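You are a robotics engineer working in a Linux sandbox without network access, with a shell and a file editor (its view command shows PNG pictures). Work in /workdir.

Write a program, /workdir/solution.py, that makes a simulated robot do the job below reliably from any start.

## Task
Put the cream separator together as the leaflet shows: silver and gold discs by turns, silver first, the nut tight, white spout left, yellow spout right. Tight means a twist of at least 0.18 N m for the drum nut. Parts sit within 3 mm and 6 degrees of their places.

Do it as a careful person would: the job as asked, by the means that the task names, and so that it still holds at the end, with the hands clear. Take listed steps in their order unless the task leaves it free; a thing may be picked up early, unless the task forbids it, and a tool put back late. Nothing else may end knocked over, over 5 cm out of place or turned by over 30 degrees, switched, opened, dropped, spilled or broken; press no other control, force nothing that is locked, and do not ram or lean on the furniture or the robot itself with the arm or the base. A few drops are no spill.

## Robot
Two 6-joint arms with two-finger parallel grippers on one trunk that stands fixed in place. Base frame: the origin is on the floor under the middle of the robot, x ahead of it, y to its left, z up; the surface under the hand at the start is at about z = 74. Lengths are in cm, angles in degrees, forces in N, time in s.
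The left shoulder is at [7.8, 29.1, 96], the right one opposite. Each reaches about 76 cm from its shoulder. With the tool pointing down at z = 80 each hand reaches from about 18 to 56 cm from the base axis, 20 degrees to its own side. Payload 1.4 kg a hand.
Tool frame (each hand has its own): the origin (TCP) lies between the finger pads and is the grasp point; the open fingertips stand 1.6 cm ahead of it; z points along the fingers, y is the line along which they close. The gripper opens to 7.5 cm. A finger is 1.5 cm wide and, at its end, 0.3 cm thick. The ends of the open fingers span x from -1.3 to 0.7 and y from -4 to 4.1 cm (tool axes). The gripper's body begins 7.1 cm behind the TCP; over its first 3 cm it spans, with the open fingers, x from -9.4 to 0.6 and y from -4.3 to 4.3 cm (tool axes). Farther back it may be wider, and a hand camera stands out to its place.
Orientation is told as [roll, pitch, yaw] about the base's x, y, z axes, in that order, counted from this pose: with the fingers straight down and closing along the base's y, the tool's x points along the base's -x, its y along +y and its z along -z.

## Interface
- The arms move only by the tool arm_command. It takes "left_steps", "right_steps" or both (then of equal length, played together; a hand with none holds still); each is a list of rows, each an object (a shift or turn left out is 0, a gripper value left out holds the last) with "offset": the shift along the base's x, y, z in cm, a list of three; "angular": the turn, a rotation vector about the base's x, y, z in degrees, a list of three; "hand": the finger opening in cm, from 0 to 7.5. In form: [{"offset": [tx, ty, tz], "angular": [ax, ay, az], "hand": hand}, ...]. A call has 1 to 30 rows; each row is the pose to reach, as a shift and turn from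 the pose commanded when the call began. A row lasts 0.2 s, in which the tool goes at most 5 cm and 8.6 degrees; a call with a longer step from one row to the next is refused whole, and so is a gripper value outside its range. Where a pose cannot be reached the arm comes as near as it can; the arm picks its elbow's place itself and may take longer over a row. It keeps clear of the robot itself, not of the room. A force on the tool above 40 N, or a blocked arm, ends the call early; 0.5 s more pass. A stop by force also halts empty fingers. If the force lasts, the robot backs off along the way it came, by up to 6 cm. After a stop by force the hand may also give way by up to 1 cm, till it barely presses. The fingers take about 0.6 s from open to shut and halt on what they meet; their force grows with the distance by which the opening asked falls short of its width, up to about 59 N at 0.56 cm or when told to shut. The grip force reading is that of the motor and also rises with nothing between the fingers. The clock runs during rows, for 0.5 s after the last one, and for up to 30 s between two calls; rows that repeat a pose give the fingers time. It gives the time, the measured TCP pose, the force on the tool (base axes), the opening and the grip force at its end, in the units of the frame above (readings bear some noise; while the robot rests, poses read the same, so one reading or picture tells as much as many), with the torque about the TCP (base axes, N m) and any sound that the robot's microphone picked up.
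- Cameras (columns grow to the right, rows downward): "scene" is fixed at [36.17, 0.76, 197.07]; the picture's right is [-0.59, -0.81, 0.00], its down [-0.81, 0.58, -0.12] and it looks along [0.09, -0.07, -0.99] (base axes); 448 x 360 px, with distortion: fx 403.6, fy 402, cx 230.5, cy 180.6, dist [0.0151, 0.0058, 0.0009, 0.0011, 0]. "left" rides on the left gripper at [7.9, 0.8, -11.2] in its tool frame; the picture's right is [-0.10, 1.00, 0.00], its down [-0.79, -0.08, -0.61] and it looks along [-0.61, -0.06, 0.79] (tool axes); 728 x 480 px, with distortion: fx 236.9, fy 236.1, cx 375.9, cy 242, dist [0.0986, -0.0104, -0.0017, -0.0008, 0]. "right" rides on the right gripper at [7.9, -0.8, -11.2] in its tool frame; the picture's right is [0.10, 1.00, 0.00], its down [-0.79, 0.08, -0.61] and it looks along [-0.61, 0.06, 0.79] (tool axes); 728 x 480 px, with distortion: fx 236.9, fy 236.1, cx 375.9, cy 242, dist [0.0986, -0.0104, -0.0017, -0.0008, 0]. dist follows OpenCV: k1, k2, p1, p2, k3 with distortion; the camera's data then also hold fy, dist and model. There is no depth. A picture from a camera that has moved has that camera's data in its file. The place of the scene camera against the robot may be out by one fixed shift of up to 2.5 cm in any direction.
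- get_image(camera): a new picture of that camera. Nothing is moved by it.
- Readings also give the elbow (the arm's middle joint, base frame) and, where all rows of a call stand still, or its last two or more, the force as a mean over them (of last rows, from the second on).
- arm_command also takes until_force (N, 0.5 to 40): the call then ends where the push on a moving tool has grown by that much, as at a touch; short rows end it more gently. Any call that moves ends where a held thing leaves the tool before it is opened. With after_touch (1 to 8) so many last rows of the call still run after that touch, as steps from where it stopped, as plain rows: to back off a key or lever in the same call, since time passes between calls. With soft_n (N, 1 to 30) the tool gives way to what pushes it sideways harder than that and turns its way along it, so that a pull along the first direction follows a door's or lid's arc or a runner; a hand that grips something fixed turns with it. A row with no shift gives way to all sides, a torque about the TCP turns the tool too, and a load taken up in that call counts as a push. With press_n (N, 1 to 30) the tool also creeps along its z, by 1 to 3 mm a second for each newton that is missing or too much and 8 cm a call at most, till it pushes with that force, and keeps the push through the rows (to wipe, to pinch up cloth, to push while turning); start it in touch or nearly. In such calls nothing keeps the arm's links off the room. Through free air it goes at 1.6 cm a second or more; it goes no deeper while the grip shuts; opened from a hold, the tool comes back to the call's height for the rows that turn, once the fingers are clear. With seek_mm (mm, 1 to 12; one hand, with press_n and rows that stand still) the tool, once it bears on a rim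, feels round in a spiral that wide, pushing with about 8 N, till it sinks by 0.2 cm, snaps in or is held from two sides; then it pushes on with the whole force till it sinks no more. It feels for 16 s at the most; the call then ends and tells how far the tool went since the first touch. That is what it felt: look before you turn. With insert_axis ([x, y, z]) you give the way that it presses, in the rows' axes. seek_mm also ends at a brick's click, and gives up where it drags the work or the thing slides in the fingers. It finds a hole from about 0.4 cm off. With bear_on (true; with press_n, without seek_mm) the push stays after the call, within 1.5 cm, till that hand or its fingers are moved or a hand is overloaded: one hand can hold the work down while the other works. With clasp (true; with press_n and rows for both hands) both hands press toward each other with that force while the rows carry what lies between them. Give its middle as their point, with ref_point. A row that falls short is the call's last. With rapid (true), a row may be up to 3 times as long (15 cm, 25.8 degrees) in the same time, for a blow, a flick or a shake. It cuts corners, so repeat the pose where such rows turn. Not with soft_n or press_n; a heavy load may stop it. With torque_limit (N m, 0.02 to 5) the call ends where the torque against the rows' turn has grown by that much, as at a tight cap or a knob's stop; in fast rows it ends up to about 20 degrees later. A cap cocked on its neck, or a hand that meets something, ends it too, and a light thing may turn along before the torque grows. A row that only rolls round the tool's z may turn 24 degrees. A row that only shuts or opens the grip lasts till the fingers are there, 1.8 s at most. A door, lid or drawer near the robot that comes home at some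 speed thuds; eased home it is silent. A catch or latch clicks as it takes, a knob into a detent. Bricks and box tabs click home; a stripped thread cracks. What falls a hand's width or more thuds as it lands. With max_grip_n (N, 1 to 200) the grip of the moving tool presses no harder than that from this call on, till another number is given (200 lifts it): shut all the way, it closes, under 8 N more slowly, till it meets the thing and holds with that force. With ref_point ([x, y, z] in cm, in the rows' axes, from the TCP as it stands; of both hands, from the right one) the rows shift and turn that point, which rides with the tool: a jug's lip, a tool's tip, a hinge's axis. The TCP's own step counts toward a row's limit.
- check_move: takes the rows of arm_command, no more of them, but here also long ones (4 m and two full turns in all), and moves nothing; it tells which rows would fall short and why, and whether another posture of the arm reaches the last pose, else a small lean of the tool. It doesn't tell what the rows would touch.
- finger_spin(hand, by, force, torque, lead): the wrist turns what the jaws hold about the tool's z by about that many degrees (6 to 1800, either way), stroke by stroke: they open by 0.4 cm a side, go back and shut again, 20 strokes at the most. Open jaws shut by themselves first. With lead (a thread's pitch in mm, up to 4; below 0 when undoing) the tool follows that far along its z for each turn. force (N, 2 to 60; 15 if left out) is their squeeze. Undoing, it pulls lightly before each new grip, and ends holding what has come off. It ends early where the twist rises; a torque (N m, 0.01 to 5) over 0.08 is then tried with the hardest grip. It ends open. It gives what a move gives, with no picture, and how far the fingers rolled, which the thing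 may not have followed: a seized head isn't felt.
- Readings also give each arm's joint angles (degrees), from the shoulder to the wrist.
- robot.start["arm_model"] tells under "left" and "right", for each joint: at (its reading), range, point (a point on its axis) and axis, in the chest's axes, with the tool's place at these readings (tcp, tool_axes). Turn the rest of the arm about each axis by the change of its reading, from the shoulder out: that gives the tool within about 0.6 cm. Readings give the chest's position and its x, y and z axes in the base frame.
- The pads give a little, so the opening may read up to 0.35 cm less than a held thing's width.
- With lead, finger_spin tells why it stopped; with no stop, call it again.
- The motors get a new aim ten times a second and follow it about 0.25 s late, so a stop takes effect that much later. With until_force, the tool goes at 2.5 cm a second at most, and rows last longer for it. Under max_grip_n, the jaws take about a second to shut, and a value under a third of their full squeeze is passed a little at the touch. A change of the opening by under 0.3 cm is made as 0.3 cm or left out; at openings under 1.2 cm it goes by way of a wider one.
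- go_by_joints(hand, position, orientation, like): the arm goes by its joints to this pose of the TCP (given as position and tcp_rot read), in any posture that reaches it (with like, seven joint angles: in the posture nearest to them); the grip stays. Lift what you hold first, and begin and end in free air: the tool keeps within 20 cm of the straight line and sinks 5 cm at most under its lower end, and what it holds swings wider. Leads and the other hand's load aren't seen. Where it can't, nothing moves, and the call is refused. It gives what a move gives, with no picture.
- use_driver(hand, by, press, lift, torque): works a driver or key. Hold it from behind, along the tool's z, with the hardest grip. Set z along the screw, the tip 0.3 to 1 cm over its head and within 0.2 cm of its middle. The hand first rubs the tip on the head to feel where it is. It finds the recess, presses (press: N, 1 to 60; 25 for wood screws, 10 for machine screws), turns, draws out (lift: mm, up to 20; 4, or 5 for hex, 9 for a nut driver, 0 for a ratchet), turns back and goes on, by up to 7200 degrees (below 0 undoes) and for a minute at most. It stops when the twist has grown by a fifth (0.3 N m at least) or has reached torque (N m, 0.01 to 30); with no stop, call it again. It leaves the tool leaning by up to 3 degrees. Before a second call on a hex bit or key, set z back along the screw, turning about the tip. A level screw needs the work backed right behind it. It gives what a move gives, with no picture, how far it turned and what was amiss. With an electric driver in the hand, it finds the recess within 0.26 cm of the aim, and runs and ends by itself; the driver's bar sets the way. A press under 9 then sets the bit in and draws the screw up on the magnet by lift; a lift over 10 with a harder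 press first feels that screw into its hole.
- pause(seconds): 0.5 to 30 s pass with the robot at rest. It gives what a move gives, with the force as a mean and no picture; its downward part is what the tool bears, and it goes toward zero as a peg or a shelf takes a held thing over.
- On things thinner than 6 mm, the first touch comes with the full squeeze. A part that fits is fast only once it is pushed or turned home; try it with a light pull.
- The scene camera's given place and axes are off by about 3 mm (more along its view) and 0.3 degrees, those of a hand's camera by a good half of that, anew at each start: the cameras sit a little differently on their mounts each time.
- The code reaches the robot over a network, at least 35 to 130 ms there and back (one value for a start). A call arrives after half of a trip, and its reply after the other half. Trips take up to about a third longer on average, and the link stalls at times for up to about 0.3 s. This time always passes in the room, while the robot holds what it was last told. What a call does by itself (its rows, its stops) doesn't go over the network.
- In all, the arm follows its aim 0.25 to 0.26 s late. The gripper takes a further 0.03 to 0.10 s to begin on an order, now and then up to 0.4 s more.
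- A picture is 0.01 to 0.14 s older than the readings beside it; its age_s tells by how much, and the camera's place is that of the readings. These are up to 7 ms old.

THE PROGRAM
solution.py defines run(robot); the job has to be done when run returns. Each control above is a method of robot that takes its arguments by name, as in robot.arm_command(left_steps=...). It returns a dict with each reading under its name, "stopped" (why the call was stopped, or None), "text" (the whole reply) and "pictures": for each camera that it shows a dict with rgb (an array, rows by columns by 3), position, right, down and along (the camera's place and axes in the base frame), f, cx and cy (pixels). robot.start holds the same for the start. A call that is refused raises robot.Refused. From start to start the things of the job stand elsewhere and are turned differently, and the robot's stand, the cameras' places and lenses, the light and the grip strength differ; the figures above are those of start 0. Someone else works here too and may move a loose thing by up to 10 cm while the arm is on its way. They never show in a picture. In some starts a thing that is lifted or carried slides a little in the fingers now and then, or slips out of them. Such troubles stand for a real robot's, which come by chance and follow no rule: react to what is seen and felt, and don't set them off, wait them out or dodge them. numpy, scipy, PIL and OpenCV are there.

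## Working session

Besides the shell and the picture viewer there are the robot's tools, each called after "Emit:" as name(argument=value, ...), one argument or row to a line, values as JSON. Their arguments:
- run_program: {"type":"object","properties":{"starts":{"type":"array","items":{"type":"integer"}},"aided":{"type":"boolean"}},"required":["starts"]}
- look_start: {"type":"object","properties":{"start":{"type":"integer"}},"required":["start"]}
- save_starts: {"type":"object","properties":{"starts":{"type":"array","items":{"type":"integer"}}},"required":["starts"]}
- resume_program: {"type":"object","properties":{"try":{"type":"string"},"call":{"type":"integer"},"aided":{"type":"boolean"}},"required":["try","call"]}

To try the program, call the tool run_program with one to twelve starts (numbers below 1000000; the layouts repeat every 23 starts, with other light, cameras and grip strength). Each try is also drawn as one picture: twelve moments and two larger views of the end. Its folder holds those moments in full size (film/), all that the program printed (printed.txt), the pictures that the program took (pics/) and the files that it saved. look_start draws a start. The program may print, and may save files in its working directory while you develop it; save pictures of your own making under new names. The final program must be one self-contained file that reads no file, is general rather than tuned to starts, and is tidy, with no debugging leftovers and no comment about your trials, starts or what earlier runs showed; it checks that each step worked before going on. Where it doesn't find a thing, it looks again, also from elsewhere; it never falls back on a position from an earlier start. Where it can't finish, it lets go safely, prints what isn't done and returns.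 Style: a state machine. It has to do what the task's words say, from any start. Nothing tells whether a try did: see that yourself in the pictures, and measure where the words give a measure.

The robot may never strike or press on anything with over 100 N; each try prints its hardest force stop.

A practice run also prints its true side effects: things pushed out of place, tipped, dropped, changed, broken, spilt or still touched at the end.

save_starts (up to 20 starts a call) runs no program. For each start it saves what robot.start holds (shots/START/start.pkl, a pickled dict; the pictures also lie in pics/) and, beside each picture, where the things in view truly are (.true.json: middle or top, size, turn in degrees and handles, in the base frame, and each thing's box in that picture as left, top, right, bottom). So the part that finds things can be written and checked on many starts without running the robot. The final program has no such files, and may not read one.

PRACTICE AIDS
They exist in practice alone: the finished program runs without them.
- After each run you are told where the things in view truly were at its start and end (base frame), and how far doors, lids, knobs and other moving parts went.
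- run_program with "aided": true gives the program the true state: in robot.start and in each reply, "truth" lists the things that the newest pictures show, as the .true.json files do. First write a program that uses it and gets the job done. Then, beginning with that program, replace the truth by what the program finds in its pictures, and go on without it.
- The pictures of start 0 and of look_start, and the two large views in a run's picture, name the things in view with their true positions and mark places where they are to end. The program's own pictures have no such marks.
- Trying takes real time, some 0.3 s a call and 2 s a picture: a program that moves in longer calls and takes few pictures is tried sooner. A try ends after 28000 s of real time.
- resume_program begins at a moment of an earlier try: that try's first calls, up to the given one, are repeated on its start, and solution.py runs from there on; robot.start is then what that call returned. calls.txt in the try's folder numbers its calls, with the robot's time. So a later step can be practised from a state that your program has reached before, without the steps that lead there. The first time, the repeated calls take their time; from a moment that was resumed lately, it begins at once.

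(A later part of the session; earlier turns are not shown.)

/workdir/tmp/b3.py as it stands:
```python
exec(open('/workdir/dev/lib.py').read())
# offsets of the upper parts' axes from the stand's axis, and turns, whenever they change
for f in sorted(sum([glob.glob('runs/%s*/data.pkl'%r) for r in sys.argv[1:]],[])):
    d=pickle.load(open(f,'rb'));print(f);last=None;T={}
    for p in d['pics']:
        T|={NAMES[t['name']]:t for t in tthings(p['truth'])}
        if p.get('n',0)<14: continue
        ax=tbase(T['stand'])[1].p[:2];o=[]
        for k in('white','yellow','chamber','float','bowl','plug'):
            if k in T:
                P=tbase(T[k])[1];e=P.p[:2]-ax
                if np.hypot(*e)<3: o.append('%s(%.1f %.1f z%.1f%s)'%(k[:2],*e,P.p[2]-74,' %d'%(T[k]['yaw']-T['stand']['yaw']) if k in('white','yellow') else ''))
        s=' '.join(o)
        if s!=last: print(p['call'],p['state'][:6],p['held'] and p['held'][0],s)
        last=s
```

```bash
cd /workdir; cat src/00_head.py src/20_parts.py
```

```text
"""Assembles the cream separator: a state machine over look, pick, place and check steps."""
import copy
import itertools
from collections import Counter, namedtuple
from contextlib import suppress
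from functools import cached_property

import cv2
import numpy as np
from scipy.ndimage import map_coordinates
from scipy.spatial.transform import Rotation

UP = np.array([0.0, 0.0, 1.0])
TOOL_DOWN = np.diag([-1.0, 1.0, -1.0])


class Trouble(Exception):
    """A step did not go as planned."""


class NoWay(Trouble):
    """An arm can't get to a place; it hasn't set out."""


# ---------------------------------------------------------------- geometry

def unit(v):
    return v / np.linalg.norm(v, axis=-1, keepdims=True)


def cross(a, b):
    return np.array([a[1] * b[2] - a[2] * b[1], a[2] * b[0] - a[0] * b[2], a[0] * b[1] - a[1] * b[0]])


def turn(w):
    """Rotation matrix of a rotation vector (radians)."""
    return cv2.Rodrigues(np.asarray(w, float))[0]


def turn_vector(R):
    return Rotation.from_matrix(R).as_rotvec()


def squared_up(axes):
    """The rotation matrix whose columns come nearest to three axes."""
    u, _, v = np.linalg.svd(np.array(axes, float).T)
    return u @ v


def spin(degrees):
    return turn(UP * np.radians(degrees))


def turn_onto(a, b):
    """The shortest rotation that takes direction a to direction b."""
    w = cross(a, b)
    s = np.linalg.norm(w)
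    return np.eye(3) if s < 1e-9 else turn(w / s * np.arctan2(s, a @ b))


def heading(v):
    return np.degrees(np.arctan2(v[1], v[0]))


def level(degrees):
    return np.array([np.cos(np.radians(degrees)), np.sin(np.radians(degrees)), 0.0])


def wrap(degrees, period=360.0):
    return (degrees + period / 2) % period - period / 2


def angle_between(a, b):
    return np.degrees(np.arctan2(np.linalg.norm(cross(a, b)), a @ b))


def tool_axes(azimuth, tilt, roll=0.0):
    """The tool leaning from straight down toward an azimuth, then rolled about the fingers."""
    return Rotation.from_euler("zyz", [roll, -tilt, azimuth], degrees=True).as_matrix() @ TOOL_DOWN


class Pose:
    """A rigid placement: position p and rotation R."""

    def __init__(self, p=(0, 0, 0), R=None):
        self.p = np.array(p, float)
        self.R = np.eye(3) if R is None else np.array(R, float)

    def __mul__(self, other):
        return Pose(self.p + self.R @ other.p, self.R @ other.R)

    def __call__(self, points):
        return np.asarray(points, float) @ self.R.T + self.p

    def inverse(self):
        return Pose(-self.R.T @ self.p, self.R.T)

    def shifted(self, d):
        return Pose(self.p + np.asarray(d, float), self.R)

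    def turned(self, R, about):
        return Pose(about + R @ (self.p - about), R @ self.R)

    def toward(self, other, share):
        w = turn_vector(other.R @ self.R.T)
        return Pose(self.p + share * (other.p - self.p), turn(share * w) @ self.R)

    @property
    def axis(self):
        return self.R[:, 2]

    @property
    def yaw(self):
        return heading(self.R[:, 0])


# ---------------------------------------------------------------- the parts

TABLE, TRAY, TALLEST = 74.0, 74.8, 86.0     # heights of the table, of the boards on it, and of the tallest loose part
WORK_AREA = ((26.0, 82.0), (-72.0, 62.0))

# Colours are ranges of log(red / green), log(blue / green) and log(brightness).
SILVER = ((-0.25, 0.18), (-0.3, 0.25), (-1.1, 2))
GREY = ((-0.3, 0.35), (-0.5, 0.35), (-2.6, 2))
GOLD = ((0.0, 0.55), (-9, -0.7), (-2, 2))
BRASS = ((0.0, 0.65), (-9, -0.5), (-2.2, 2))
BLUE = ((-9, -0.25), (0.2, 9), (-2.2, 2))
GREEN = ((-9, -0.12), (-0.9, 0.05), (-2.2, 2))
RED = ((0.6, 9), (-9, 0.2), (-1.4, 2))
MAROON = ((0.5, 9), (-9, 0.2), (-3.5, -0.7))
BLACK = ((-0.6, 0.6), (-1.5, 0.6), (-9, -1.3))


def spout(top):
    """The lines and the rod of a level trough that points along x."""
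    lines = [((5.9, y, top), (13.4, y, top), 1.0) for y in (-1.1, -0.85, 0.85, 1.1)]
    lines += [((5.9, y, top - 1.6), (13.4, y, top - 1.6), 0.3) for y in (-1.1, 1.1)]
    return dict(lines=lines, rods=[((7.0, 0, top - 0.8), (12.8, 0, top - 0.8), 1.3, 0)])


def label_lines():
    """The border of the label on the stand, which faces away from the crank."""
    low, high = ([r * level(180 + a) + z * UP for a in np.linspace(-34.5, 34.5, 7)] for r, z in ((5.07, 3.85), (4.82, 6.4)))
    border = low + high[::-1] + low[:1]
    return [(a, b, 2.0 if a[2] != b[2] else 0.5) for a, b in zip(border, border[1:])]


def foot_marks():
    return [(spin(a) @ (2.55, y, 0.97), spin(a) @ (3.35, y, 0.97), 2.0) for a in (0, 90, 180, 270) for y in (-0.1, 0.1)]


DISC = [(0.84, 1.4, .7), (1.2, 1.4, 0), (2.6, 0, 0), (2.8, 0, 1), (2.8, 0.24, .5), (1.28, 1.7, 1), (0.84, 1.7, 1)]
SHAPES = {
    "stand": Shape([(0, 0, 0), (7.5, 0.15, .7), (7.5, 0.97, .7), (7.0, 1.5, .5), (5.24, 1.5, .2), (4.64, 8.05, .1), (5.38, 9.2, .3),
                    (5.38, 11.52, .7), (5.2, 11.8, .3), (5.0, 11.8, 1), (5.0, 9.95, .2), (0, 9.95, 0)], MAROON, label_lines(),
                   [((4.9, 0, 6), (8.4, 0, 6), 0.55, 1), ((8.6, 0, 6), (8.6, -6.3, 6), 0.55, 0.5),
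                    ((9.0, -6.3, 6), (13.4, -6.3, 6), 1.1, 1)]),
    "foot": Shape([(0, 0, 0), (3.42, 0.1, .5), (3.42, 0.97, 1), (2.46, 0.97, .7), (1.28, 2.13, .5), (0.81, 2.13, .3),
                   (0.81, 8.0, .5), (0.61, 8.15, 0), (0.61, 9.5, .3), (0.48, 9.7, 1), (0, 9.7, 0)], GREY, foot_marks(), period=90.0),
    "silver": Shape(DISC, SILVER),
    "gold": Shape(DISC, GOLD),
    "neck": Shape([(0.82, 1.4, 0), (1.1, 1.3, 0), (2.6, 0, 0), (2.86, 0.03, 1), (1.25, 1.5, .3), (1.25, 2.8, 1), (0.82, 2.8, 1)], BLUE),
    "hood": Shape([(0.84, 6.2, 0), (3.05, 4.3, 0), (3.05, 0, 0), (3.29, 0, .5), (3.29, 4.5, 1), (1.79, 6.0, .5),
                   (1.79, 7.2, 1), (0.84, 7.2, 1)], GREY),
    "nut": Shape([(0.62, 0, 0), (1.48, 0, .5), (1.48, 1.4, 1), (0.62, 1.4, 1)], BRASS),
    "white": Shape([(3.69, 0.8, .7), (5.55, 0.8, 0), (5.55, 0, 0), (5.85, 0, 1), (5.85, 5.6, 1), (5.57, 5.6, 1),
                    (5.57, 1.1, .3), (4.0, 1.1, 0), (4.0, 2.6, .7), (3.69, 2.6, .7)], GREY, **spout(2.3)),
    "yellow": Shape([(2.48, 0.7, .7), (5.1, 0.7, 0), (5.1, 0, 0), (5.45, 0, 0), (5.45, 0.7, 0), (5.85, 0.7, 1), (5.85, 4.6, 1),
                     (5.63, 4.6, 1), (5.63, 0.95, .3), (2.48, 0.95, 1)], GOLD, **spout(2.4)),
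    "chamber": Shape([(0, 0.7, 0), (5.1, 0.7, 0), (5.1, 0, 0), (5.45, 0, 0), (5.45, 0.7, 0), (5.85, 0.7, 1), (5.85, 4.0, 1),
                      (5.6, 4.0, 1), (5.6, 0.96, .3), (3.12, 0.96, .2), (3.12, 1.77, .7), (2.92, 1.77, .7), (2.92, 0.96, .3),
                      (0, 0.96, 0)], GREEN),
    "float": Shape([(0, 0, 0), (2.6, 0.18, 1), (2.6, 0.98, .7), (2.42, 1.22, .5), (0.81, 1.22, .2), (0.81, 2.5, .4),
                    (0.6, 2.7, .5), (0, 2.7, 0)], RED),
    "bowl": Shape([(0, 0.7, 0), (5.1, 0.7, 0), (5.1, 0, 0), (5.45, 0, 0), (5.45, 0.7, 0), (5.8, 0.7, .3), (7.99, 4.0, .7),
                   (7.99, 8.5, 1), (7.69, 8.5, 1), (7.69, 4.0, .5), (5.53, 1.0, .3), (1.2, 1.0, 0), (1.2, 3.41, 1), (0.87, 3.41, 1),
                   (0.87, 1.0, 0), (0, 1.0, 0)], GREY),
    "plug": Shape([(0, 0, 0), (0.58, 0.02, 3), (0.58, 8.97, 0), (1.19, 8.97, 1), (1.19, 10.6, .3), (1.0, 10.8, 1), (0, 10.8, 0)], BLACK),
}
COUNTS = dict.fromkeys(SHAPES, 1) | {"silver": 5, "gold": 4}
REST = dict.fromkeys(SHAPES, TRAY) | {"stand": TABLE, "silver": TRAY + 1.3, "gold": TRAY + 1.3}
SIDES = {"foot": 107.0, "hood": 90.0, "plug": 86.0}     # the lean of the parts that can come to lie on their side
WEIGHTS = {"foot": 1.6, "hood": 1.7, "white": 0.9, "yellow": 0.9, "chamber": 0.9, "bowl": 3.4}    # N
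PEG = Shape([(0, -1.3, 0), (0.8, -1.3, 0), (0.8, 1.6, 0), (0, 1.6, 0)])
BOARD = Shape([(0, 0, 0), (15, 0, 0), (15, TRAY - TABLE, 0), (0, TRAY - TABLE, 0)])
SPOUT_ROOM = Shape([(0, 0, 0), (0.01, 0, 0), (0, 0.01, 0)], rods=[((7, 0, 1.55), (13, 0, 1.55), 2.4, 0)])    # a spout, with a margin
HOLDERS = {"silver": PEG, "gold": PEG, "plug": Shape([(0, -0.3, 0), (1.4, -0.3, 0), (1.4, 1.8, 0), (0, 1.8, 0)])}

# How a part is pinched: the pinch's distance from the axis, the height of the fingertips, the height at which the
# fingers are centred on it, the width between the pads, the opening on the way there, and the squeeze.
Pinch = namedtuple("Pinch", "offset tip level width opening force")
PINCHES = {
    "stand": Pinch(5.19, 10.35, 11.7, 0.45, 3.0, 200),
    "foot": Pinch(0, 5.0, 6.5, 1.6, 4.5, 200),
    "silver": Pinch(0, -0.6, 0.2, 5.6, 7.5, 25),
    "gold": Pinch(0, -0.6, 0.2, 5.6, 7.5, 25),
    "neck": Pinch(0, 1.7, 2.5, 2.45, 5.0, 30),
    "hood": Pinch(0, 1.8, 3.2, 6.6, 7.5, 40),
    "nut": Pinch(0, 0.35, 1.0, 2.95, 4.8, 40),
    "white": Pinch(5.71, 3.4, 5.4, 0.35, 2.4, 200),
    "yellow": Pinch(5.74, 2.4, 4.4, 0.35, 2.6, 200),
    "chamber": Pinch(5.74, 1.9, 3.9, 0.35, 2.6, 200),
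    "float": Pinch(0, 1.5, 2.2, 1.6, 4.0, 30),
    "bowl": Pinch(7.85, 5.6, 8.2, 0.35, 3.0, 200),
    "plug": Pinch(0, 8.8, 9.9, 2.4, 5.0, 200),
}

# The leaflet's steps. Heights are over the table: where the part sits, and below which it is threaded on or in. The bases
# are the parts that it is lined up with. The turn is from the crank's direction. A part may be let go a drop over its
# seat, or twisted clockwise before it is let go. One with play in its seat is centred by eye. It has to look right from
# so many places. The hand may lean by so much, or the camera would see too little. The posture is upright unless given.
Step = namedtuple("Step", "kind seat entry bases turn drop twist play looks tilt posture",
                  defaults=((), None, 0, 0, False, 1, 75, Pose()))
STEPS = [Step("foot", 10.0, 11.8, ("stand",), turn=0, tilt=45)]
STEPS += [Step(("silver", "gold")[i % 2], 11.05 + 0.4 * i, 19.7, ("stand", "foot"), drop=1.2) for i in range(9)]
STEPS += [Step("neck", 14.65, 19.7, ("stand", "foot")),
          Step("hood", 11.0, 19.7, ("stand", "foot", "neck"), tilt=45),
          Step("nut", 19.2, 19.7, ("hood", "foot"), twist=50),
          Step("white", 11.0, 19.7, ("stand", "hood", "nut"), turn=90, play=True, looks=2),
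          Step("yellow", 15.9, 19.7, ("stand", "hood", "nut", "white"), turn=-90, play=True, looks=2),
          Step("chamber", 19.8, 20.5, ("stand", "white", "yellow"), play=True),
          Step("float", 20.8, 23.8, ("yellow", "chamber"), play=True),
          Step("bowl", 23.1, 23.8, ("white", "yellow", "chamber"), play=True, tilt=35),
          Step("plug", 24.05, 28.0, ("bowl",), drop=0.15, looks=2, tilt=65)]
NUT_SEAT = 18.2         # where the nut is when it is screwed down
NUT_TORQUE = 0.38       # N m beyond what the wrist reads while the nut turns freely
```

```bash
cd /workdir; export OMP_NUM_THREADS=1 OPENBLAS_NUM_THREADS=1; python3 tmp/b3.py 053_start117 053_start120 053_start121 053_start123  053_start124 053_start126 | cut -c1-170
```

```text
runs/053_start117/data.pkl
699 check None 
910 line_u white wh(-0.3 0.2 z20.0 1)
913 line_u white wh(0.0 0.2 z20.4 -1)
923 lower white wh(-0.1 0.1 z12.4 -1)
929 centre white wh(0.0 -0.0 z11.0 -1)
931 centre white wh(0.1 -0.1 z11.2 0)
933 centre white wh(-0.2 0.2 z11.3 -1)
937 check None wh(-0.1 0.2 z11.0 -1)
953 line_u yellow wh(-0.1 0.2 z11.0 -1) ye(0.0 0.0 z20.3 0)
958 lower yellow wh(-0.1 0.2 z11.0 -1) ye(-0.0 0.0 z17.4 -1)
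964 centre yellow wh(-0.1 0.2 z11.0 -1) ye(-0.1 0.2 z16.0 0)
968 centre yellow wh(-0.1 0.1 z11.0 -1) ye(0.0 0.0 z16.0 0)
972 check None wh(-0.1 0.1 z11.0 -1) ye(0.0 0.0 z15.9 0)
990 line_u chamber wh(-0.1 0.1 z11.0 -1) ye(0.0 0.0 z15.9 0) ch(-0.1 0.1 z21.2)
996 centre chamber wh(-0.1 0.1 z11.0 -1) ye(-0.1 -0.1 z15.9 0) ch(-0.2 0.0 z19.9)
1000 check None wh(-0.1 0.1 z11.0 -1) ye(-0.1 -0.1 z15.9 0) ch(-0.2 0.0 z19.8)
1015 line_u float wh(-0.1 0.1 z11.0 -1) ye(-0.1 -0.1 z15.9 0) ch(-0.2 0.0 z19.8) fl(-0.2 0.0 z24.6)
1019 lower float wh(-0.1 0.1 z11.0 -1) ye(-0.1 -0.1 z15.9 0) ch(-0.2 0.0 z19.8) fl(-0.2 -0.1 z22.2)
1025 centre float wh(-0.1 0.1 z11.0 -1) ye(-0.1 -0.1 z15.9 0) ch(-0.2 0.0 z19.8) fl(-0.2 0.0 z21.1)
1029 check None wh(-0.1 0.1 z11.0 -1) ye(-0.1 -0.1 z15.9 0) ch(-0.2 0.0 z19.8) fl(-0.2 0.0 z20.8)
1086 check None wh(-0.1 0.1 z11.0 -1) ye(-0.2 -0.1 z15.9 1) ch(-0.2 0.0 z19.8) fl(-0.2 0.0 z20.8)
1112 check None wh(-0.1 0.1 z11.0 -1) ye(-0.1 -0.1 z15.9 0) ch(-0.2 0.0 z19.8) fl(-0.2 0.0 z20.8)
runs/053_start120/data.pkl
583 check None 
762 line_u white wh(-0.3 -0.2 z20.2 0)
764 line_u white wh(-0.1 -0.0 z20.3 2)
773 lower white wh(-0.0 -0.0 z12.5 1)
779 centre white wh(-0.0 -0.1 z11.2 1)
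783 centre white wh(-0.0 -0.1 z11.3 1)
787 check None wh(-0.0 -0.1 z11.0 1)
803 line_u yellow wh(-0.0 -0.1 z11.0 1) ye(-0.3 0.2 z20.5 1)
805 line_u yellow wh(-0.0 -0.1 z11.0 1) ye(-0.1 0.1 z20.5 0)
810 lower yellow wh(-0.0 -0.1 z11.0 1) ye(-0.1 -0.2 z17.4 0)
816 centre yellow wh(-0.0 -0.1 z11.0 1) ye(-0.1 -0.2 z16.0 0)
820 check None wh(-0.0 -0.1 z11.0 1) ye(-0.1 -0.2 z15.9 0)
837 line_u chamber wh(-0.0 -0.1 z11.0 1) ye(-0.1 -0.2 z15.9 0) ch(-0.3 0.1 z21.2)
843 centre chamber wh(-0.0 -0.1 z11.0 1) ye(-0.2 -0.1 z15.9 0) ch(-0.3 0.0 z19.9)
847 check None wh(-0.0 -0.1 z11.0 1) ye(-0.2 -0.1 z15.9 0) ch(-0.2 0.0 z19.8)
862 line_u float wh(-0.0 -0.1 z11.0 1) ye(-0.2 -0.1 z15.9 0) ch(-0.2 0.0 z19.8) fl(-0.4 0.2 z24.6)
866 lower float wh(-0.0 -0.1 z11.0 1) ye(-0.2 -0.1 z15.9 0) ch(-0.2 0.0 z19.8) fl(-0.2 -0.3 z22.1)
871 centre float wh(-0.0 -0.1 z11.0 1) ye(-0.2 -0.1 z15.9 0) ch(-0.3 0.0 z19.8) fl(-0.3 -0.1 z20.8)
902 check None wh(-0.1 -0.1 z11.0 1) ye(-0.2 -0.1 z15.9 0) ch(-0.2 -0.1 z19.8) fl(-0.3 -0.1 z20.8)
runs/053_start121/data.pkl
554 check None 
723 line_u white wh(-0.5 0.2 z20.1 1)
725 line_u white wh(-0.1 -0.0 z20.4 0)
734 lower white wh(-0.1 0.1 z12.5 0)
739 centre white wh(-0.1 -0.0 z11.2 0)
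743 check None wh(-0.1 -0.0 z11.0 0)
759 line_u yellow wh(-0.1 -0.0 z11.0 0) ye(-0.1 0.0 z20.4 1)
764 lower yellow wh(-0.1 -0.0 z11.0 0) ye(-0.0 -0.0 z17.5 0)
770 centre yellow wh(-0.1 -0.0 z11.0 0) ye(-0.0 -0.0 z16.1 0)
774 check None wh(-0.1 -0.0 z11.0 0) ye(-0.1 -0.0 z15.9 0)
791 line_u chamber wh(-0.1 -0.0 z11.0 0) ye(-0.1 -0.0 z15.9 0) ch(0.1 -0.1 z21.3)
797 centre chamber wh(-0.1 -0.0 z11.0 0) ye(-0.2 -0.1 z15.9 1) ch(-0.2 -0.1 z20.0)
801 check None wh(-0.1 -0.0 z11.0 0) ye(-0.2 -0.1 z15.9 1) ch(-0.2 -0.1 z19.8)
1059 line_u float wh(-0.1 -0.0 z11.0 0) ye(-0.2 -0.1 z15.9 1) ch(-0.2 -0.1 z19.8) fl(-0.2 0.0 z24.6)
1063 lower float wh(-0.1 -0.0 z11.0 0) ye(-0.2 -0.1 z15.9 1) ch(-0.2 -0.1 z19.8) fl(-0.4 0.1 z22.2)
1068 centre float wh(-0.1 -0.0 z11.0 0) ye(-0.2 -0.1 z15.9 1) ch(-0.2 -0.1 z19.8) fl(-0.2 0.0 z20.8)
runs/053_start123/data.pkl
738 check None 
899 line_u white wh(-0.4 -0.2 z20.3 0)
902 line_u white wh(-0.0 0.2 z20.4 1)
912 lower white wh(0.1 0.1 z12.5 1)
919 centre white wh(0.0 -0.1 z11.1 0)
923 check None wh(0.0 -0.1 z11.0 0)
939 line_u yellow wh(0.0 -0.1 z11.0 0) ye(-0.4 0.1 z20.4 1)
941 line_u yellow wh(0.0 -0.1 z11.0 0) ye(-0.0 -0.0 z20.4 1)
946 lower yellow wh(0.0 -0.1 z11.0 0) ye(-0.1 -0.1 z17.4 1)
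952 centre yellow wh(0.0 -0.1 z11.0 0) ye(-0.1 -0.1 z16.1 1)
956 check None wh(0.0 -0.1 z11.0 0) ye(-0.0 -0.1 z15.9 0)
974 line_u chamber wh(0.0 -0.1 z11.0 0) ye(-0.0 -0.1 z15.9 0) ch(-0.1 0.0 z21.2)
980 centre chamber wh(-0.0 -0.1 z11.0 1) ye(-0.2 -0.1 z15.9 1) ch(-0.2 -0.2 z19.8)
1079 check None wh(-0.1 -0.1 z11.0 0) ye(-0.1 -0.1 z15.9 0) ch(-0.2 -0.2 z19.8)
runs/053_start124/data.pkl
567 check None 
730 line_u white wh(-0.2 -0.2 z20.4 0)
739 lower white wh(0.1 -0.1 z12.4 0)
744 centre white wh(0.1 -0.1 z11.1 0)
748 check None wh(0.1 -0.1 z11.0 0)
764 line_u yellow wh(0.1 -0.1 z11.0 0) ye(-0.1 0.0 z20.5 0)
769 lower yellow wh(0.1 -0.1 z11.0 0) ye(0.1 -0.1 z17.4 0)
775 centre yellow wh(0.1 -0.1 z11.0 0) ye(0.1 -0.1 z16.1 0)
779 check None wh(0.1 -0.1 z11.0 0) ye(0.1 0.0 z15.9 0)
796 line_u chamber wh(0.1 -0.1 z11.0 0) ye(0.1 0.0 z15.9 0) ch(0.0 -0.1 z21.1)
804 centre chamber wh(0.1 -0.1 z11.0 0) ye(0.0 -0.1 z15.9 0) ch(0.0 -0.1 z19.9)
808 check None wh(0.1 -0.1 z11.0 0) ye(0.0 -0.1 z15.9 0) ch(0.0 -0.1 z19.8)
822 line_u float wh(0.1 -0.1 z11.0 0) ye(0.0 -0.1 z15.9 0) ch(0.0 -0.1 z19.8) fl(0.0 0.0 z24.4)
826 lower float wh(0.1 -0.1 z11.0 0) ye(0.0 -0.1 z15.9 0) ch(0.0 -0.1 z19.8) fl(0.0 0.0 z22.1)
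831 centre float wh(0.1 -0.1 z11.0 0) ye(0.0 -0.1 z15.9 0) ch(0.0 -0.1 z19.8) fl(0.1 0.0 z21.0)
835 check None wh(0.1 -0.1 z11.0 0) ye(0.0 -0.1 z15.9 0) ch(0.0 -0.1 z19.8) fl(0.1 0.0 z20.8)
runs/053_start126/data.pkl
597 check None 
755 line_u white wh(-0.1 -0.0 z20.3 -2)
764 lower white wh(-0.1 0.2 z12.3 -2)
770 centre white wh(-0.0 0.1 z11.1 -1)
774 check None wh(-0.0 0.1 z11.0 -1)
790 line_u yellow wh(-0.0 0.1 z11.0 -1) ye(-0.0 0.1 z20.5 1)
795 lower yellow wh(-0.0 0.1 z11.0 -1) ye(0.1 0.2 z17.5 0)
801 centre yellow wh(-0.0 0.1 z11.0 -1) ye(0.1 -0.0 z16.1 0)
805 check None wh(-0.0 0.1 z11.0 -1) ye(0.1 -0.0 z15.9 0)
822 line_u chamber wh(-0.0 0.1 z11.0 -1) ye(0.1 -0.0 z15.9 0) ch(-0.2 0.0 z21.2)
830 centre chamber wh(-0.0 0.1 z11.0 -1) ye(-0.1 -0.1 z15.9 1) ch(-0.1 -0.1 z19.8)
917 centre bowl wh(-0.0 0.1 z11.0 -1) ye(-0.1 -0.1 z15.9 1) ch(-0.1 0.0 z19.8)
```

```bash
cd /workdir; cat src/30_arm.py
```

```text
# ---------------------------------------------------------------- the arms

STIFFNESS = np.degrees([5, 5, 5, 0.5, 0.27, 0.17])    # N m per radian
PLAY = np.radians([0.03, 0.27, 0.14, 0.6, 0.5, 0.55])    # how far friction keeps each joint behind its command
MARGINS = np.radians([[5, 5], [5, 5], [44, 5], [3, 3], [12, 12], [4, 4]])
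BORNE = np.array([[10], [8], [5], [8]]) * (np.arange(6) <= [[1], [2], [3], [5]])    # N of each link that each joint bears
DRIFT = np.radians(1.0)     # how far a joint's error can follow the posture in one row
FINGER_LINES = [[(0.49, 4.12, 1.53), (0.54, 4.53, -1.02), (0.54, 5.69, -3.82)],
                [(-0.56, 3.81, 1.63), (-2.17, 3.89, 0.24), (-3.76, 4.06, -1.12)]]
FINGERS = Shape([(0, 0, 0), (0.01, 0, 0), (0, 0.01, 0)], lines=[
    (np.multiply(a, (1, side, 1)), np.multiply(b, (1, side, 1)), 1.0)
    for line in FINGER_LINES for a, b in zip(line, line[1:]) for side in (-1, 1)])
# Balls (x, z, radius) that make up a finger, and (x, y, z, radius) for the rest of the hand, in tool axes.
FINGER_BALLS = np.array([(0.55, 1.45, .15), (-0.3, 1.45, .15), (0.5, 0.5, .25), (-1.3, 0.5, .25), (0.3, -0.7, .4), (-1.3, -0.7, .4),
                         (-2.7, -0.8, .4), (0, -2.2, .65), (-2, -2.2, .65), (-4.1, -2.3, .65), (-0.3, -4, 1), (-2.4, -4, 1),
                         (-4.5, -4, 1), (-6.6, -4.3, 1), (-0.5, -6, 1.2), (-3, -6, 1.2), (-5.6, -6, 1.2), (-8.4, -5.4, 1.2)])
HAND_BALLS = np.array([(x, y, -8.6, 1.7) for x in (-1, -4.4, -7.8) for y in (-3.3, 0, 3.3)]
                      + [(-4.4, 0, -12, 3.3), (-4.4, 0, -16.7, 3.6), (1.5, 0, -12.2, 0.9), (4, 0, -12.2, 0.9),
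                         (6.2, 0, -12.2, 1.1), (8.6, 0, -12.1, 2.3)])


def placed(balls, pose):
    return np.c_[pose(balls[:, :3]), balls[:, 3]]


def jacobian(tool, points, axes):
    """The tool's shift and turn per turn of each joint."""
    return np.vstack([np.cross(axes, tool.p - points).T, axes.T])


def turn_between(a, b, axis):
    """The angle about an axis from one vector to another."""
    return np.arctan2(axis @ cross(a, b), a @ b - (a @ axis) * (b @ axis))


class Arm:
    """One arm: its kinematics, how the true hand differs from the readings, and its motions."""

    def __init__(self, robot, hand):
        self.robot, self.hand = robot, hand
        self.side = 1 if hand == "left" else -1
        start, model = robot.start, robot.start["arm_model"][hand]
        chest = Pose(start["chest position"], squared_up(start["chest axes"]))
        used = [i for i, (low, high) in enumerate(model["range"]) if high > low]
        self.home = np.radians(model["at"])[used]
        self.limits = np.radians(model["range"])[used] + MARGINS * [1, -1]
        self.points = chest(np.array(model["point"])[used])
        self.axes = unit(np.array(model["axis"])[used]) @ chest.R.T
        self.home_tool = chest * Pose(model["tcp"], squared_up(model["tool_axes"]))
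        self.wrist = self.points[5] + self.axes[5] * ((self.points[4] - self.points[5]) @ self.axes[5])
        self.offsets, self.flex, self.shift = np.zeros(6), np.zeros(6), np.zeros(3)
        self.q = self.sent = self.joints(self.read_pose(start))
        self.adrift = False     # whether the commanded pose is in doubt
        self.opening, self.squeeze = start[hand + "_grip_width"], 0.0
        self.force, self.torque = np.zeros(3), np.zeros(3)
        self.lens = View(start["pictures"][hand], hand, 7.5)
        self.mount = self.read_pose(start).inverse() * self.lens.pose
        self.lens.pose = Pose()
        self.load = self.hold = None    # the thing in the hand, and its pose in tool axes

    # ---- kinematics

    def chain(self, q):
        """The tool's pose, and each joint's point and axis, at some joint angles."""
        moved, points, axes = Pose(), [], []
        for point, axis, angle in zip(self.points, self.axes, q - self.home):
            points.append(moved(point))
            axes.append(moved.R @ axis)
            R = turn(axis * angle)
            moved = moved * Pose(point - R @ point, R)
        return moved * self.home_tool, np.array(points), np.array(axes)

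    def joints(self, pose):
        """The joint angles that give a tool pose, or None beyond the arm's length."""
        (p1, p2, p3, p4, _, _), (a1, a2, _, _, a5, a6) = self.points, self.axes
        motion = pose * self.home_tool.inverse()
        d1 = turn_between(self.wrist - p1, motion(self.wrist) - p1, a1)
        back = turn(-a1 * d1)
        R = back @ motion.R
        sense = np.sign(a2 @ cross(a5, a6))
        d5 = np.arcsin(np.clip(sense * a2 @ R @ a6, -1, 1)) - np.arcsin(sense * a2 @ a6)
        pitch = turn_between(turn(a5 * d5) @ a6, R @ a6, a2)
        d6 = turn_between(a5, (turn(a2 * pitch) @ turn(a5 * d5)).T @ R @ a5, a6)
        reach = back @ (motion(self.wrist) - p1) + p1 - turn(a2 * pitch) @ (self.wrist - p4) - p2
        upper, fore = p3 - p2, p4 - p3
        bend = (reach @ reach - upper @ upper - fore @ fore) / (2 * np.sqrt((upper @ upper) * (fore @ fore)))
        if abs(bend) > 1:
            return None
        bent = turn_between(upper, fore, a2)
        d3 = np.sign(bent) * np.arccos(bend) - bent
        d2 = turn_between(upper + turn(a2 * d3) @ fore, reach, a2)
        return wrap(self.home + [d1, d2, d3, pitch - d2 - d3, d5, d6], 2 * np.pi)

    @staticmethod
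    def weight_torques(tool, points, axes):
        """About how hard the arm's own weight turns each joint (N m)."""
        centres = np.array([(points[1] + points[2]) / 2, (points[2] + points[3]) / 2, points[4], tool((-4.4, 0, -9))])
        levers = centres[:, None] - points
        return (BORNE * (levers[..., 0] * axes[:, 1] - levers[..., 1] * axes[:, 0])).sum(0) / 100

    def errors(self, q):
        """How far the joints truly are from some readings: by their zeros, their flex and a shift of the tool."""
        chain = self.chain(q)
        return self.offsets + self.flex * self.weight_torques(*chain) + np.linalg.solve(jacobian(*chain), np.r_[self.shift, 0, 0, 0])

    def true_chain(self, q):
        return self.chain(q + self.errors(q))

    def pose_at(self, q):
        return self.true_chain(q)[0]

    @property
    def pose(self):
        return self.pose_at(self.q)

    def solve(self, pose, slack=0.0):
        """The readings at which the tool truly has a pose, or None if it can't get there."""
        true = q = self.joints(pose)
        for _ in range(8):
            if true is None or self.room(q) < -20:
                return None
            q, last = true - self.errors(np.clip(q, *(self.limits + [-0.05, 0.05]).T)), q
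            if abs(q - last).max() < 0.002:
                break
        return q if self.room(q) > -slack else None

    def room(self, q):
        """Degrees to the nearest joint limit."""
        return np.degrees(min((q - self.limits[:, 0]).min(), (self.limits[:, 1] - q).min()))

    def outward(self, point):
        return heading(np.asarray(point) - self.points[0])

    def balls(self, q, opening=None, loaded=True):
        """Centres and radii of balls that cover the fingers, the hand, the forearm and the load."""
        tool, points, _ = self.true_chain(q)
        x, z, r = FINGER_BALLS.T
        half = (self.opening if opening is None else opening) / 2
        hand = [np.c_[x, side * (half + r), z, r] for side in (-1, 1)] + [HAND_BALLS + [0, 0, 0, 0.5]]
        if loaded and self.load:
            hand.append(placed(self.load.shape.balls, self.hold))
        links = np.vstack([np.linspace(points[2], points[3], 5), points[4]])
        return np.vstack([placed(np.vstack(hand), tool), np.c_[links, np.full(6, 4.0)]])

    # ---- motion

    def read_pose(self, reply):
        R = Rotation.from_euler("xyz", reply[self.hand + "_tcp_rot"], degrees=True).as_matrix()
        return Pose(reply[self.hand + "_position"], R @ TOOL_DOWN)

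    def read(self, reply):
        """Takes in a reply. Returns why its call ended short, or None."""
        self.q = self.joints(self.read_pose(reply))
        self.opening, self.squeeze = reply[self.hand + "_grip_width"], reply[self.hand + "_gripper_force"]
        self.force, self.torque = np.array(reply[self.hand + "_ft_force"]), np.array(reply[self.hand + "_torque"])
        stopped = reply.get("stopped") or next((key for key in reply if "out of reach" in key), None)
        if stopped:
            self.sent, self.adrift = self.q, True
        return stopped

    def take_up(self):
        """In free air: commands the pose outright. Rows count from the last command, and their small errors add up."""
        pose = self.chain(self.sent)[0]
        angles = Rotation.from_matrix(pose.R @ TOOL_DOWN).as_euler("xyz", degrees=True)
        with suppress(self.robot.Refused):
            reply = self.robot.go_by_joints(hand=self.hand, position=pose.p.tolist(), orientation=angles.tolist(),
                                            like=np.insert(np.degrees(self.sent), 2, 0).tolist())
            self.adrift = False
            self.read(reply)

    def send(self, path, opening=None, hold=0, **options):
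        """Plays a path of commanded joint angles. Returns why it was stopped, or None."""
        path = list(path) + [path[-1]] * hold
        for first in range(0, len(path), 30):
            origin, rows = self.chain(self.sent)[0], []
            for q in path[first:first + 30]:
                pose = self.chain(q)[0]
                rows.append({"offset": (pose.p - origin.p).tolist(), "angular": np.degrees(turn_vector(pose.R @ origin.R.T)).tolist()})
                if opening is not None:
                    rows[-1]["hand"] = float(opening)
            reply = self.robot.arm_command(**{self.hand + "_steps": rows}, **options)
            self.sent = path[first:first + 30][-1]
            if stopped := self.read(reply):
                return stopped
        return None

    def steps(self, a, b, stride):
        """Joint angles from a (left out) to b, so close that the tool goes a stride (cm) at most in each step."""
        samples = np.linspace(a, b, 2 + int(abs(b - a).max() / 0.15))
        poses, drift = [self.chain(q)[0] for q in samples], abs(np.diff([self.errors(q) for q in samples], axis=0)).max()
        longest = max(max(np.linalg.norm(p.p - o.p), np.degrees(np.linalg.norm(turn_vector(p.R @ o.R.T))) / 2)
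                      for p, o in zip(poses, poses[1:]))
        return list(np.linspace(a, b, int(np.ceil((len(poses) - 1) * max(longest / stride, drift / DRIFT) + 1e-6)) + 1)[1:])

    def follow(self, goals, stride=3.0, pull=np.zeros(6), **options):
        """Goes through some readings. The commands lead by each joint's friction, and by its give under the load and
        under a pull (N and N cm)."""
        path, at = [self.sent], self.q
        for goal in goals:
            tool, points, axes = self.chain(goal)
            torques = pull @ jacobian(tool, points, axes)
            if self.load:
                torques += np.cross(axes, (tool * self.hold)(self.load.shape.middle) - points)[:, 2] * WEIGHTS.get(self.load.kind, 0)
            lead = PLAY * np.clip((goal - at) / np.radians(0.15), -1, 1) + torques / 100 / STIFFNESS
            for q in self.steps(at, goal, stride):
                path += self.steps(path[-1], q + lead, 4.0)
            at = goal
        return self.send(path[1:], **options)

    def line(self, pose, start=None):
        """Readings along the straight way to a pose."""
        start = start or self.pose
        size = max(np.linalg.norm(pose.p - start.p) / 2.5, np.degrees(np.linalg.norm(turn_vector(pose.R @ start.R.T))) / 8)
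        goals = [self.solve(start.toward(pose, share), 2.5) for share in np.linspace(0, 1, int(size) + 2)[1:]]
        if any(q is None for q in goals):
            raise NoWay(f"the {self.hand} arm can't reach {np.round(pose.p, 1)}")
        return goals

    def glide(self, pose, stride=1.0, **options):
        return self.follow(self.line(pose), stride, **options)

    def move(self, pose, stride=1.0, **options):
        """Goes straight to a pose, where nothing ought to stop it."""
        stopped = self.glide(pose, stride, **options)
        if stopped:
            raise Trouble(f"the {self.hand} arm was stopped: {stopped}")

    def settle(self, pose, tolerance=0.15, point=(0, 0, 0)):
        """Goes to a pose in free air, and again until a point in tool axes has got there."""
        for _ in range(3):
            self.move(pose, hold=1)
            if np.linalg.norm((self.pose(point) - pose(point)) * [1, 1, 0.5]) < tolerance:
                return

    def seek(self):
        """Presses down and feels round for a hole. Returns how far the tool sank after it first touched."""
        reply = self.robot.arm_command(**{self.hand + "_steps": [{}, {}]}, press_n=6, seek_mm=5, insert_axis=[0, 0, -1])
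        self.read(reply)
        self.sent, self.adrift = self.q, True
        return -reply.get(f"the {self.hand} tool went since the first touch", (0, 0, 0))[2]

    def holds(self):
        """Whether the fingers still press on the load."""
        return self.load is not None and self.squeeze > 4 and self.opening > max(0.1, 0.3 * PINCHES[self.load.kind].width)

    def grip(self, opening, force=200):
        """Opens or shuts the fingers; where a push from the side halts them, they get another go."""
        for _ in range(3):
            if not self.send([self.sent], opening, hold=1, max_grip_n=force):
                return

    def look(self):
        """A picture, with the camera placed as well as the arm knows it."""
        view = View(self.robot.get_image(camera=self.hand)["pictures"][self.hand], self.hand, self.opening)
        view.arm, view.q, view.pose = self, self.q, self.pose * self.mount
        return view

    def find_fingers(self, views):
        """Sets the camera's place on the hand from the open fingers in some pictures."""
        blend = copy.copy(views[0])
        rows = zip(*(view.tone for view in views))
        blend.tone = np.array([np.percentile(np.minimum(row, 0.6 * FINE), 70, axis=0).astype(np.int16) for row in rows])
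        blend.free, blend.pose = np.ones_like(blend.free), self.mount
        fit = Fit(blend, [(FINGERS, Pose())], Pose(), spread(0.25, 0.25, 0.05, 0.05), turned=True, blurs=(4, 3, 2, 1.3, 1, 1))
        if fit.match > 0.5:
            self.mount = fit.pose.inverse() * self.mount
        return fit
```

```bash
cd /workdir; for s in 117 120 121 123 126; do echo == $s; awk '/placed yellow/{f=1} f' runs/053_start$s/log.txt | grep -E "stack|lined|lowered|placed|in hand|pick|felt" | awk '/pick float/{exit} {print}' | cut -c1-150; done
```

```text
== 117
972 placed yellow [ 0.01 -0.01 -0.03] lean 0.3 off 0.5 m 0.67 w 412
974   stack [-0.11  0.09  0.13] lean 0.1 m 0.70 w 171 [0.07 0.04 0.06]
974 placed yellow [ 0.1  -0.02 -0.23] lean 0.9 off 0.9 m 0.70 w 294
974 STATE pick 16 pic 239
974 pick chamber right [ 69.69 -32.49  74.64] tilt 45.00 
986   in hand [ 0.04 -0.05  0.09] [0.21 0.4  0.43] o 0.39
990   in hand [-0.   -0.01 -0.04] [-0.39 -0.15 -0.11] o 0.39
990   stack [-0.02  0.    0.07] lean 0.2 m 0.68 w 275 [0.03 0.04 0.02]
990   lined [-0.05  0.07 -0.14] lean 0.06
995   felt -0.01
996   in hand [-0.02  0.02  0.01] [ 0.03 -0.05  0.22] o 0.39
996   stack [-0.09 -0.02  0.06] lean 0.2 m 0.55 w 198 [0.05 0.05 0.03]
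996 lowered chamber [-0.04 -0.02  0.01] proud 0.05 lean 0.4 [ 0.2  0.  -0.1]
1000   stack [0.07 0.09 0.04] lean 0.1 m 0.57 w 147 [0.07 0.06 0.05]
1000 placed chamber [-0.07 -0.04 -0.02] lean 0.5 off 0.0 m 0.74 w 340
1000 STATE pick 17 pic 245
== 120
820 placed yellow [-0.05 -0.03 -0.11] lean 0.3 off 0.1 m 0.71 w 403
822   stack [-0.17  0.17  0.13] lean 0.5 m 0.74 w 186 [0.07 0.04 0.06]
822 placed yellow [ 0.1  -0.09 -0.27] lean 1.0 off -0.1 m 0.78 w 286
822 STATE pick 16 pic 170
822 pick chamber right [ 66.62 -34.08  74.51] tilt 35.00 
833   in hand [-0.21  0.09 -0.22] [-1.55 -0.18  1.5 ] o 0.33
837   in hand [ 0.02 -0.02 -0.02] [-0.17 -0.03 -0.23] o 0.33
837   stack [-0.03  0.06  0.05] lean 0.6 m 0.58 w 308 [0.03 0.04 0.03]
837   lined [-0.12  0.14 -0.17] lean 0.40
842   felt 0.07
843   in hand [-0.   -0.01 -0.01] [-0.02 -0.05 -0.06] o 0.33
843   stack [-0.12 -0.05  0.08] lean 0.3 m 0.51 w 246 [0.03 0.04 0.04]
843 lowered chamber [-0.03  0.01  0.05] proud 0.08 lean 0.3 [-0.6 -0.1  0.2]
847   stack [-0.01  0.2   0.17] lean 0.2 m 0.54 w 205 [0.04 0.04 0.05]
847 placed chamber [-0.02  0.   -0.07] lean 0.7 off 0.0 m 0.74 w 360
847 STATE pick 17 pic 176
== 121
774 placed yellow [-0.04  0.08 -0.16] lean 0.5 off 0.2 m 0.70 w 420
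776   stack [-0.05  0.11  0.08] lean 0.4 m 0.76 w 178 [0.07 0.04 0.06]
776 placed yellow [ 0.09 -0.02 -0.25] lean 1.0 off -0.3 m 0.77 w 273
776 STATE pick 16 pic 160
776 pick chamber right [ 66.95 -29.96  74.55] tilt 35.00 
787   in hand [-0.02 -0.05  0.04] [0.16 0.23 0.38] o 0.36
791   in hand [ 0.   -0.   -0.02] [-0.15 -0.12 -0.1 ] o 0.36
791   stack [-0.12  0.14  0.08] lean 0.5 m 0.69 w 304 [0.03 0.04 0.03]
791   lined [ 0.27  0.04 -0.08] lean 0.44
796   felt 0.20
797   in hand [-0.01  0.   -0.  ] [ 0.07 -0.08 -0.04] o 0.36
797   stack [-0.01  0.02  0.06] lean 0.5 m 0.68 w 241 [0.03 0.04 0.03]
797 lowered chamber [-0.07  0.03  0.22] proud 0.23 lean 0.1 [-0.2  1.  -0.5]
801   stack [-0.01  0.24  0.05] lean 0.3 m 0.68 w 184 [0.04 0.05 0.05]
801 placed chamber [-0.06 -0.04  0.02] lean 0.6 off 0.0 m 0.75 w 370
801 STATE pick 17 pic 166
== 123
956 placed yellow [-0.04  0.01 -0.19] lean 0.6 off -0.0 m 0.69 w 406
958   stack [0.04 0.18 0.22] lean 0.2 m 0.66 w 200 [0.07 0.04 0.06]
958 placed yellow [ 0.13 -0.1  -0.34] lean 1.2 off 0.0 m 0.73 w 284
958 STATE pick 16 pic 230
958 pick chamber right [ 68.73 -30.65  74.51] tilt 45.00 
970   in hand [-0.08  0.1   0.07] [-0.62  0.16 -0.76] o 0.38
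974   in hand [ 0.02  0.01 -0.  ] [ 0.02 -0.07  0.21] o 0.38
974   stack [-0.21 -0.09  0.09] lean 0.3 m 0.72 w 245 [0.04 0.04 0.02]
974   lined [ 0.07  0.2  -0.17] lean 0.15
979   felt -0.05
980   in hand [-0.   -0.01  0.01] [-0.11  0.02 -0.08] o 0.38
980   stack [0.04 0.08 0.07] lean 0.3 m 0.71 w 175 [0.05 0.04 0.03]
980 lowered chamber [-0.01 -0.07 -0.04] proud 0.03 lean 0.7 [ 0.2 -0.3 -0.3]
984   stack [-0.    0.2   0.14] lean 0.4 m 0.69 w 187 [0.05 0.05 0.04]
984 placed chamber [-0.01 -0.07 -0.09] lean 1.1 off 0.0 m 0.76 w 346
984 STATE pick 17 pic 236
== 126
805 placed yellow [-0.    0.03 -0.  ] lean 0.2 off -0.1 m 0.63 w 409
807   stack [-0.11  0.12  0.06] lean 0.3 m 0.71 w 164 [0.07 0.04 0.06]
807 placed yellow [ 0.09 -0.03 -0.2 ] lean 0.7 off -0.2 m 0.70 w 284
807 STATE pick 16 pic 164
807 pick chamber right [ 69.02 -28.03  74.58] tilt 45.00 
818   in hand [-0.19  0.09  0.11] [-1.02 -0.16 -1.53] o 0.40
822   in hand [-0.   -0.03  0.01] [ 0.04  0.08 -0.21] o 0.40
822   stack [-0.03  0.09  0.07] lean 0.6 m 0.68 w 251 [0.05 0.04 0.02]
822   lined [-0.13 -0.02 -0.2 ] lean 1.22
829   felt -0.08
830   in hand [-0.01 -0.01  0.01] [-0.09  0.02 -0.1 ] o 0.40
830   stack [-0.11  0.19  0.05] lean 0.7 m 0.66 w 187 [0.05 0.04 0.03]
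830 lowered chamber [ 0.03 -0.04 -0.06] proud 0.00 lean 0.6 [-1.5 -0.7 -0.7]
834   stack [-0.13  0.32  0.11] lean 0.6 m 0.71 w 180 [0.05 0.05 0.04]
834 placed chamber [ 0.08 -0.01 -0.1 ] lean 0.5 off 0.0 m 0.73 w 344
834 STATE pick 17 pic 170
```

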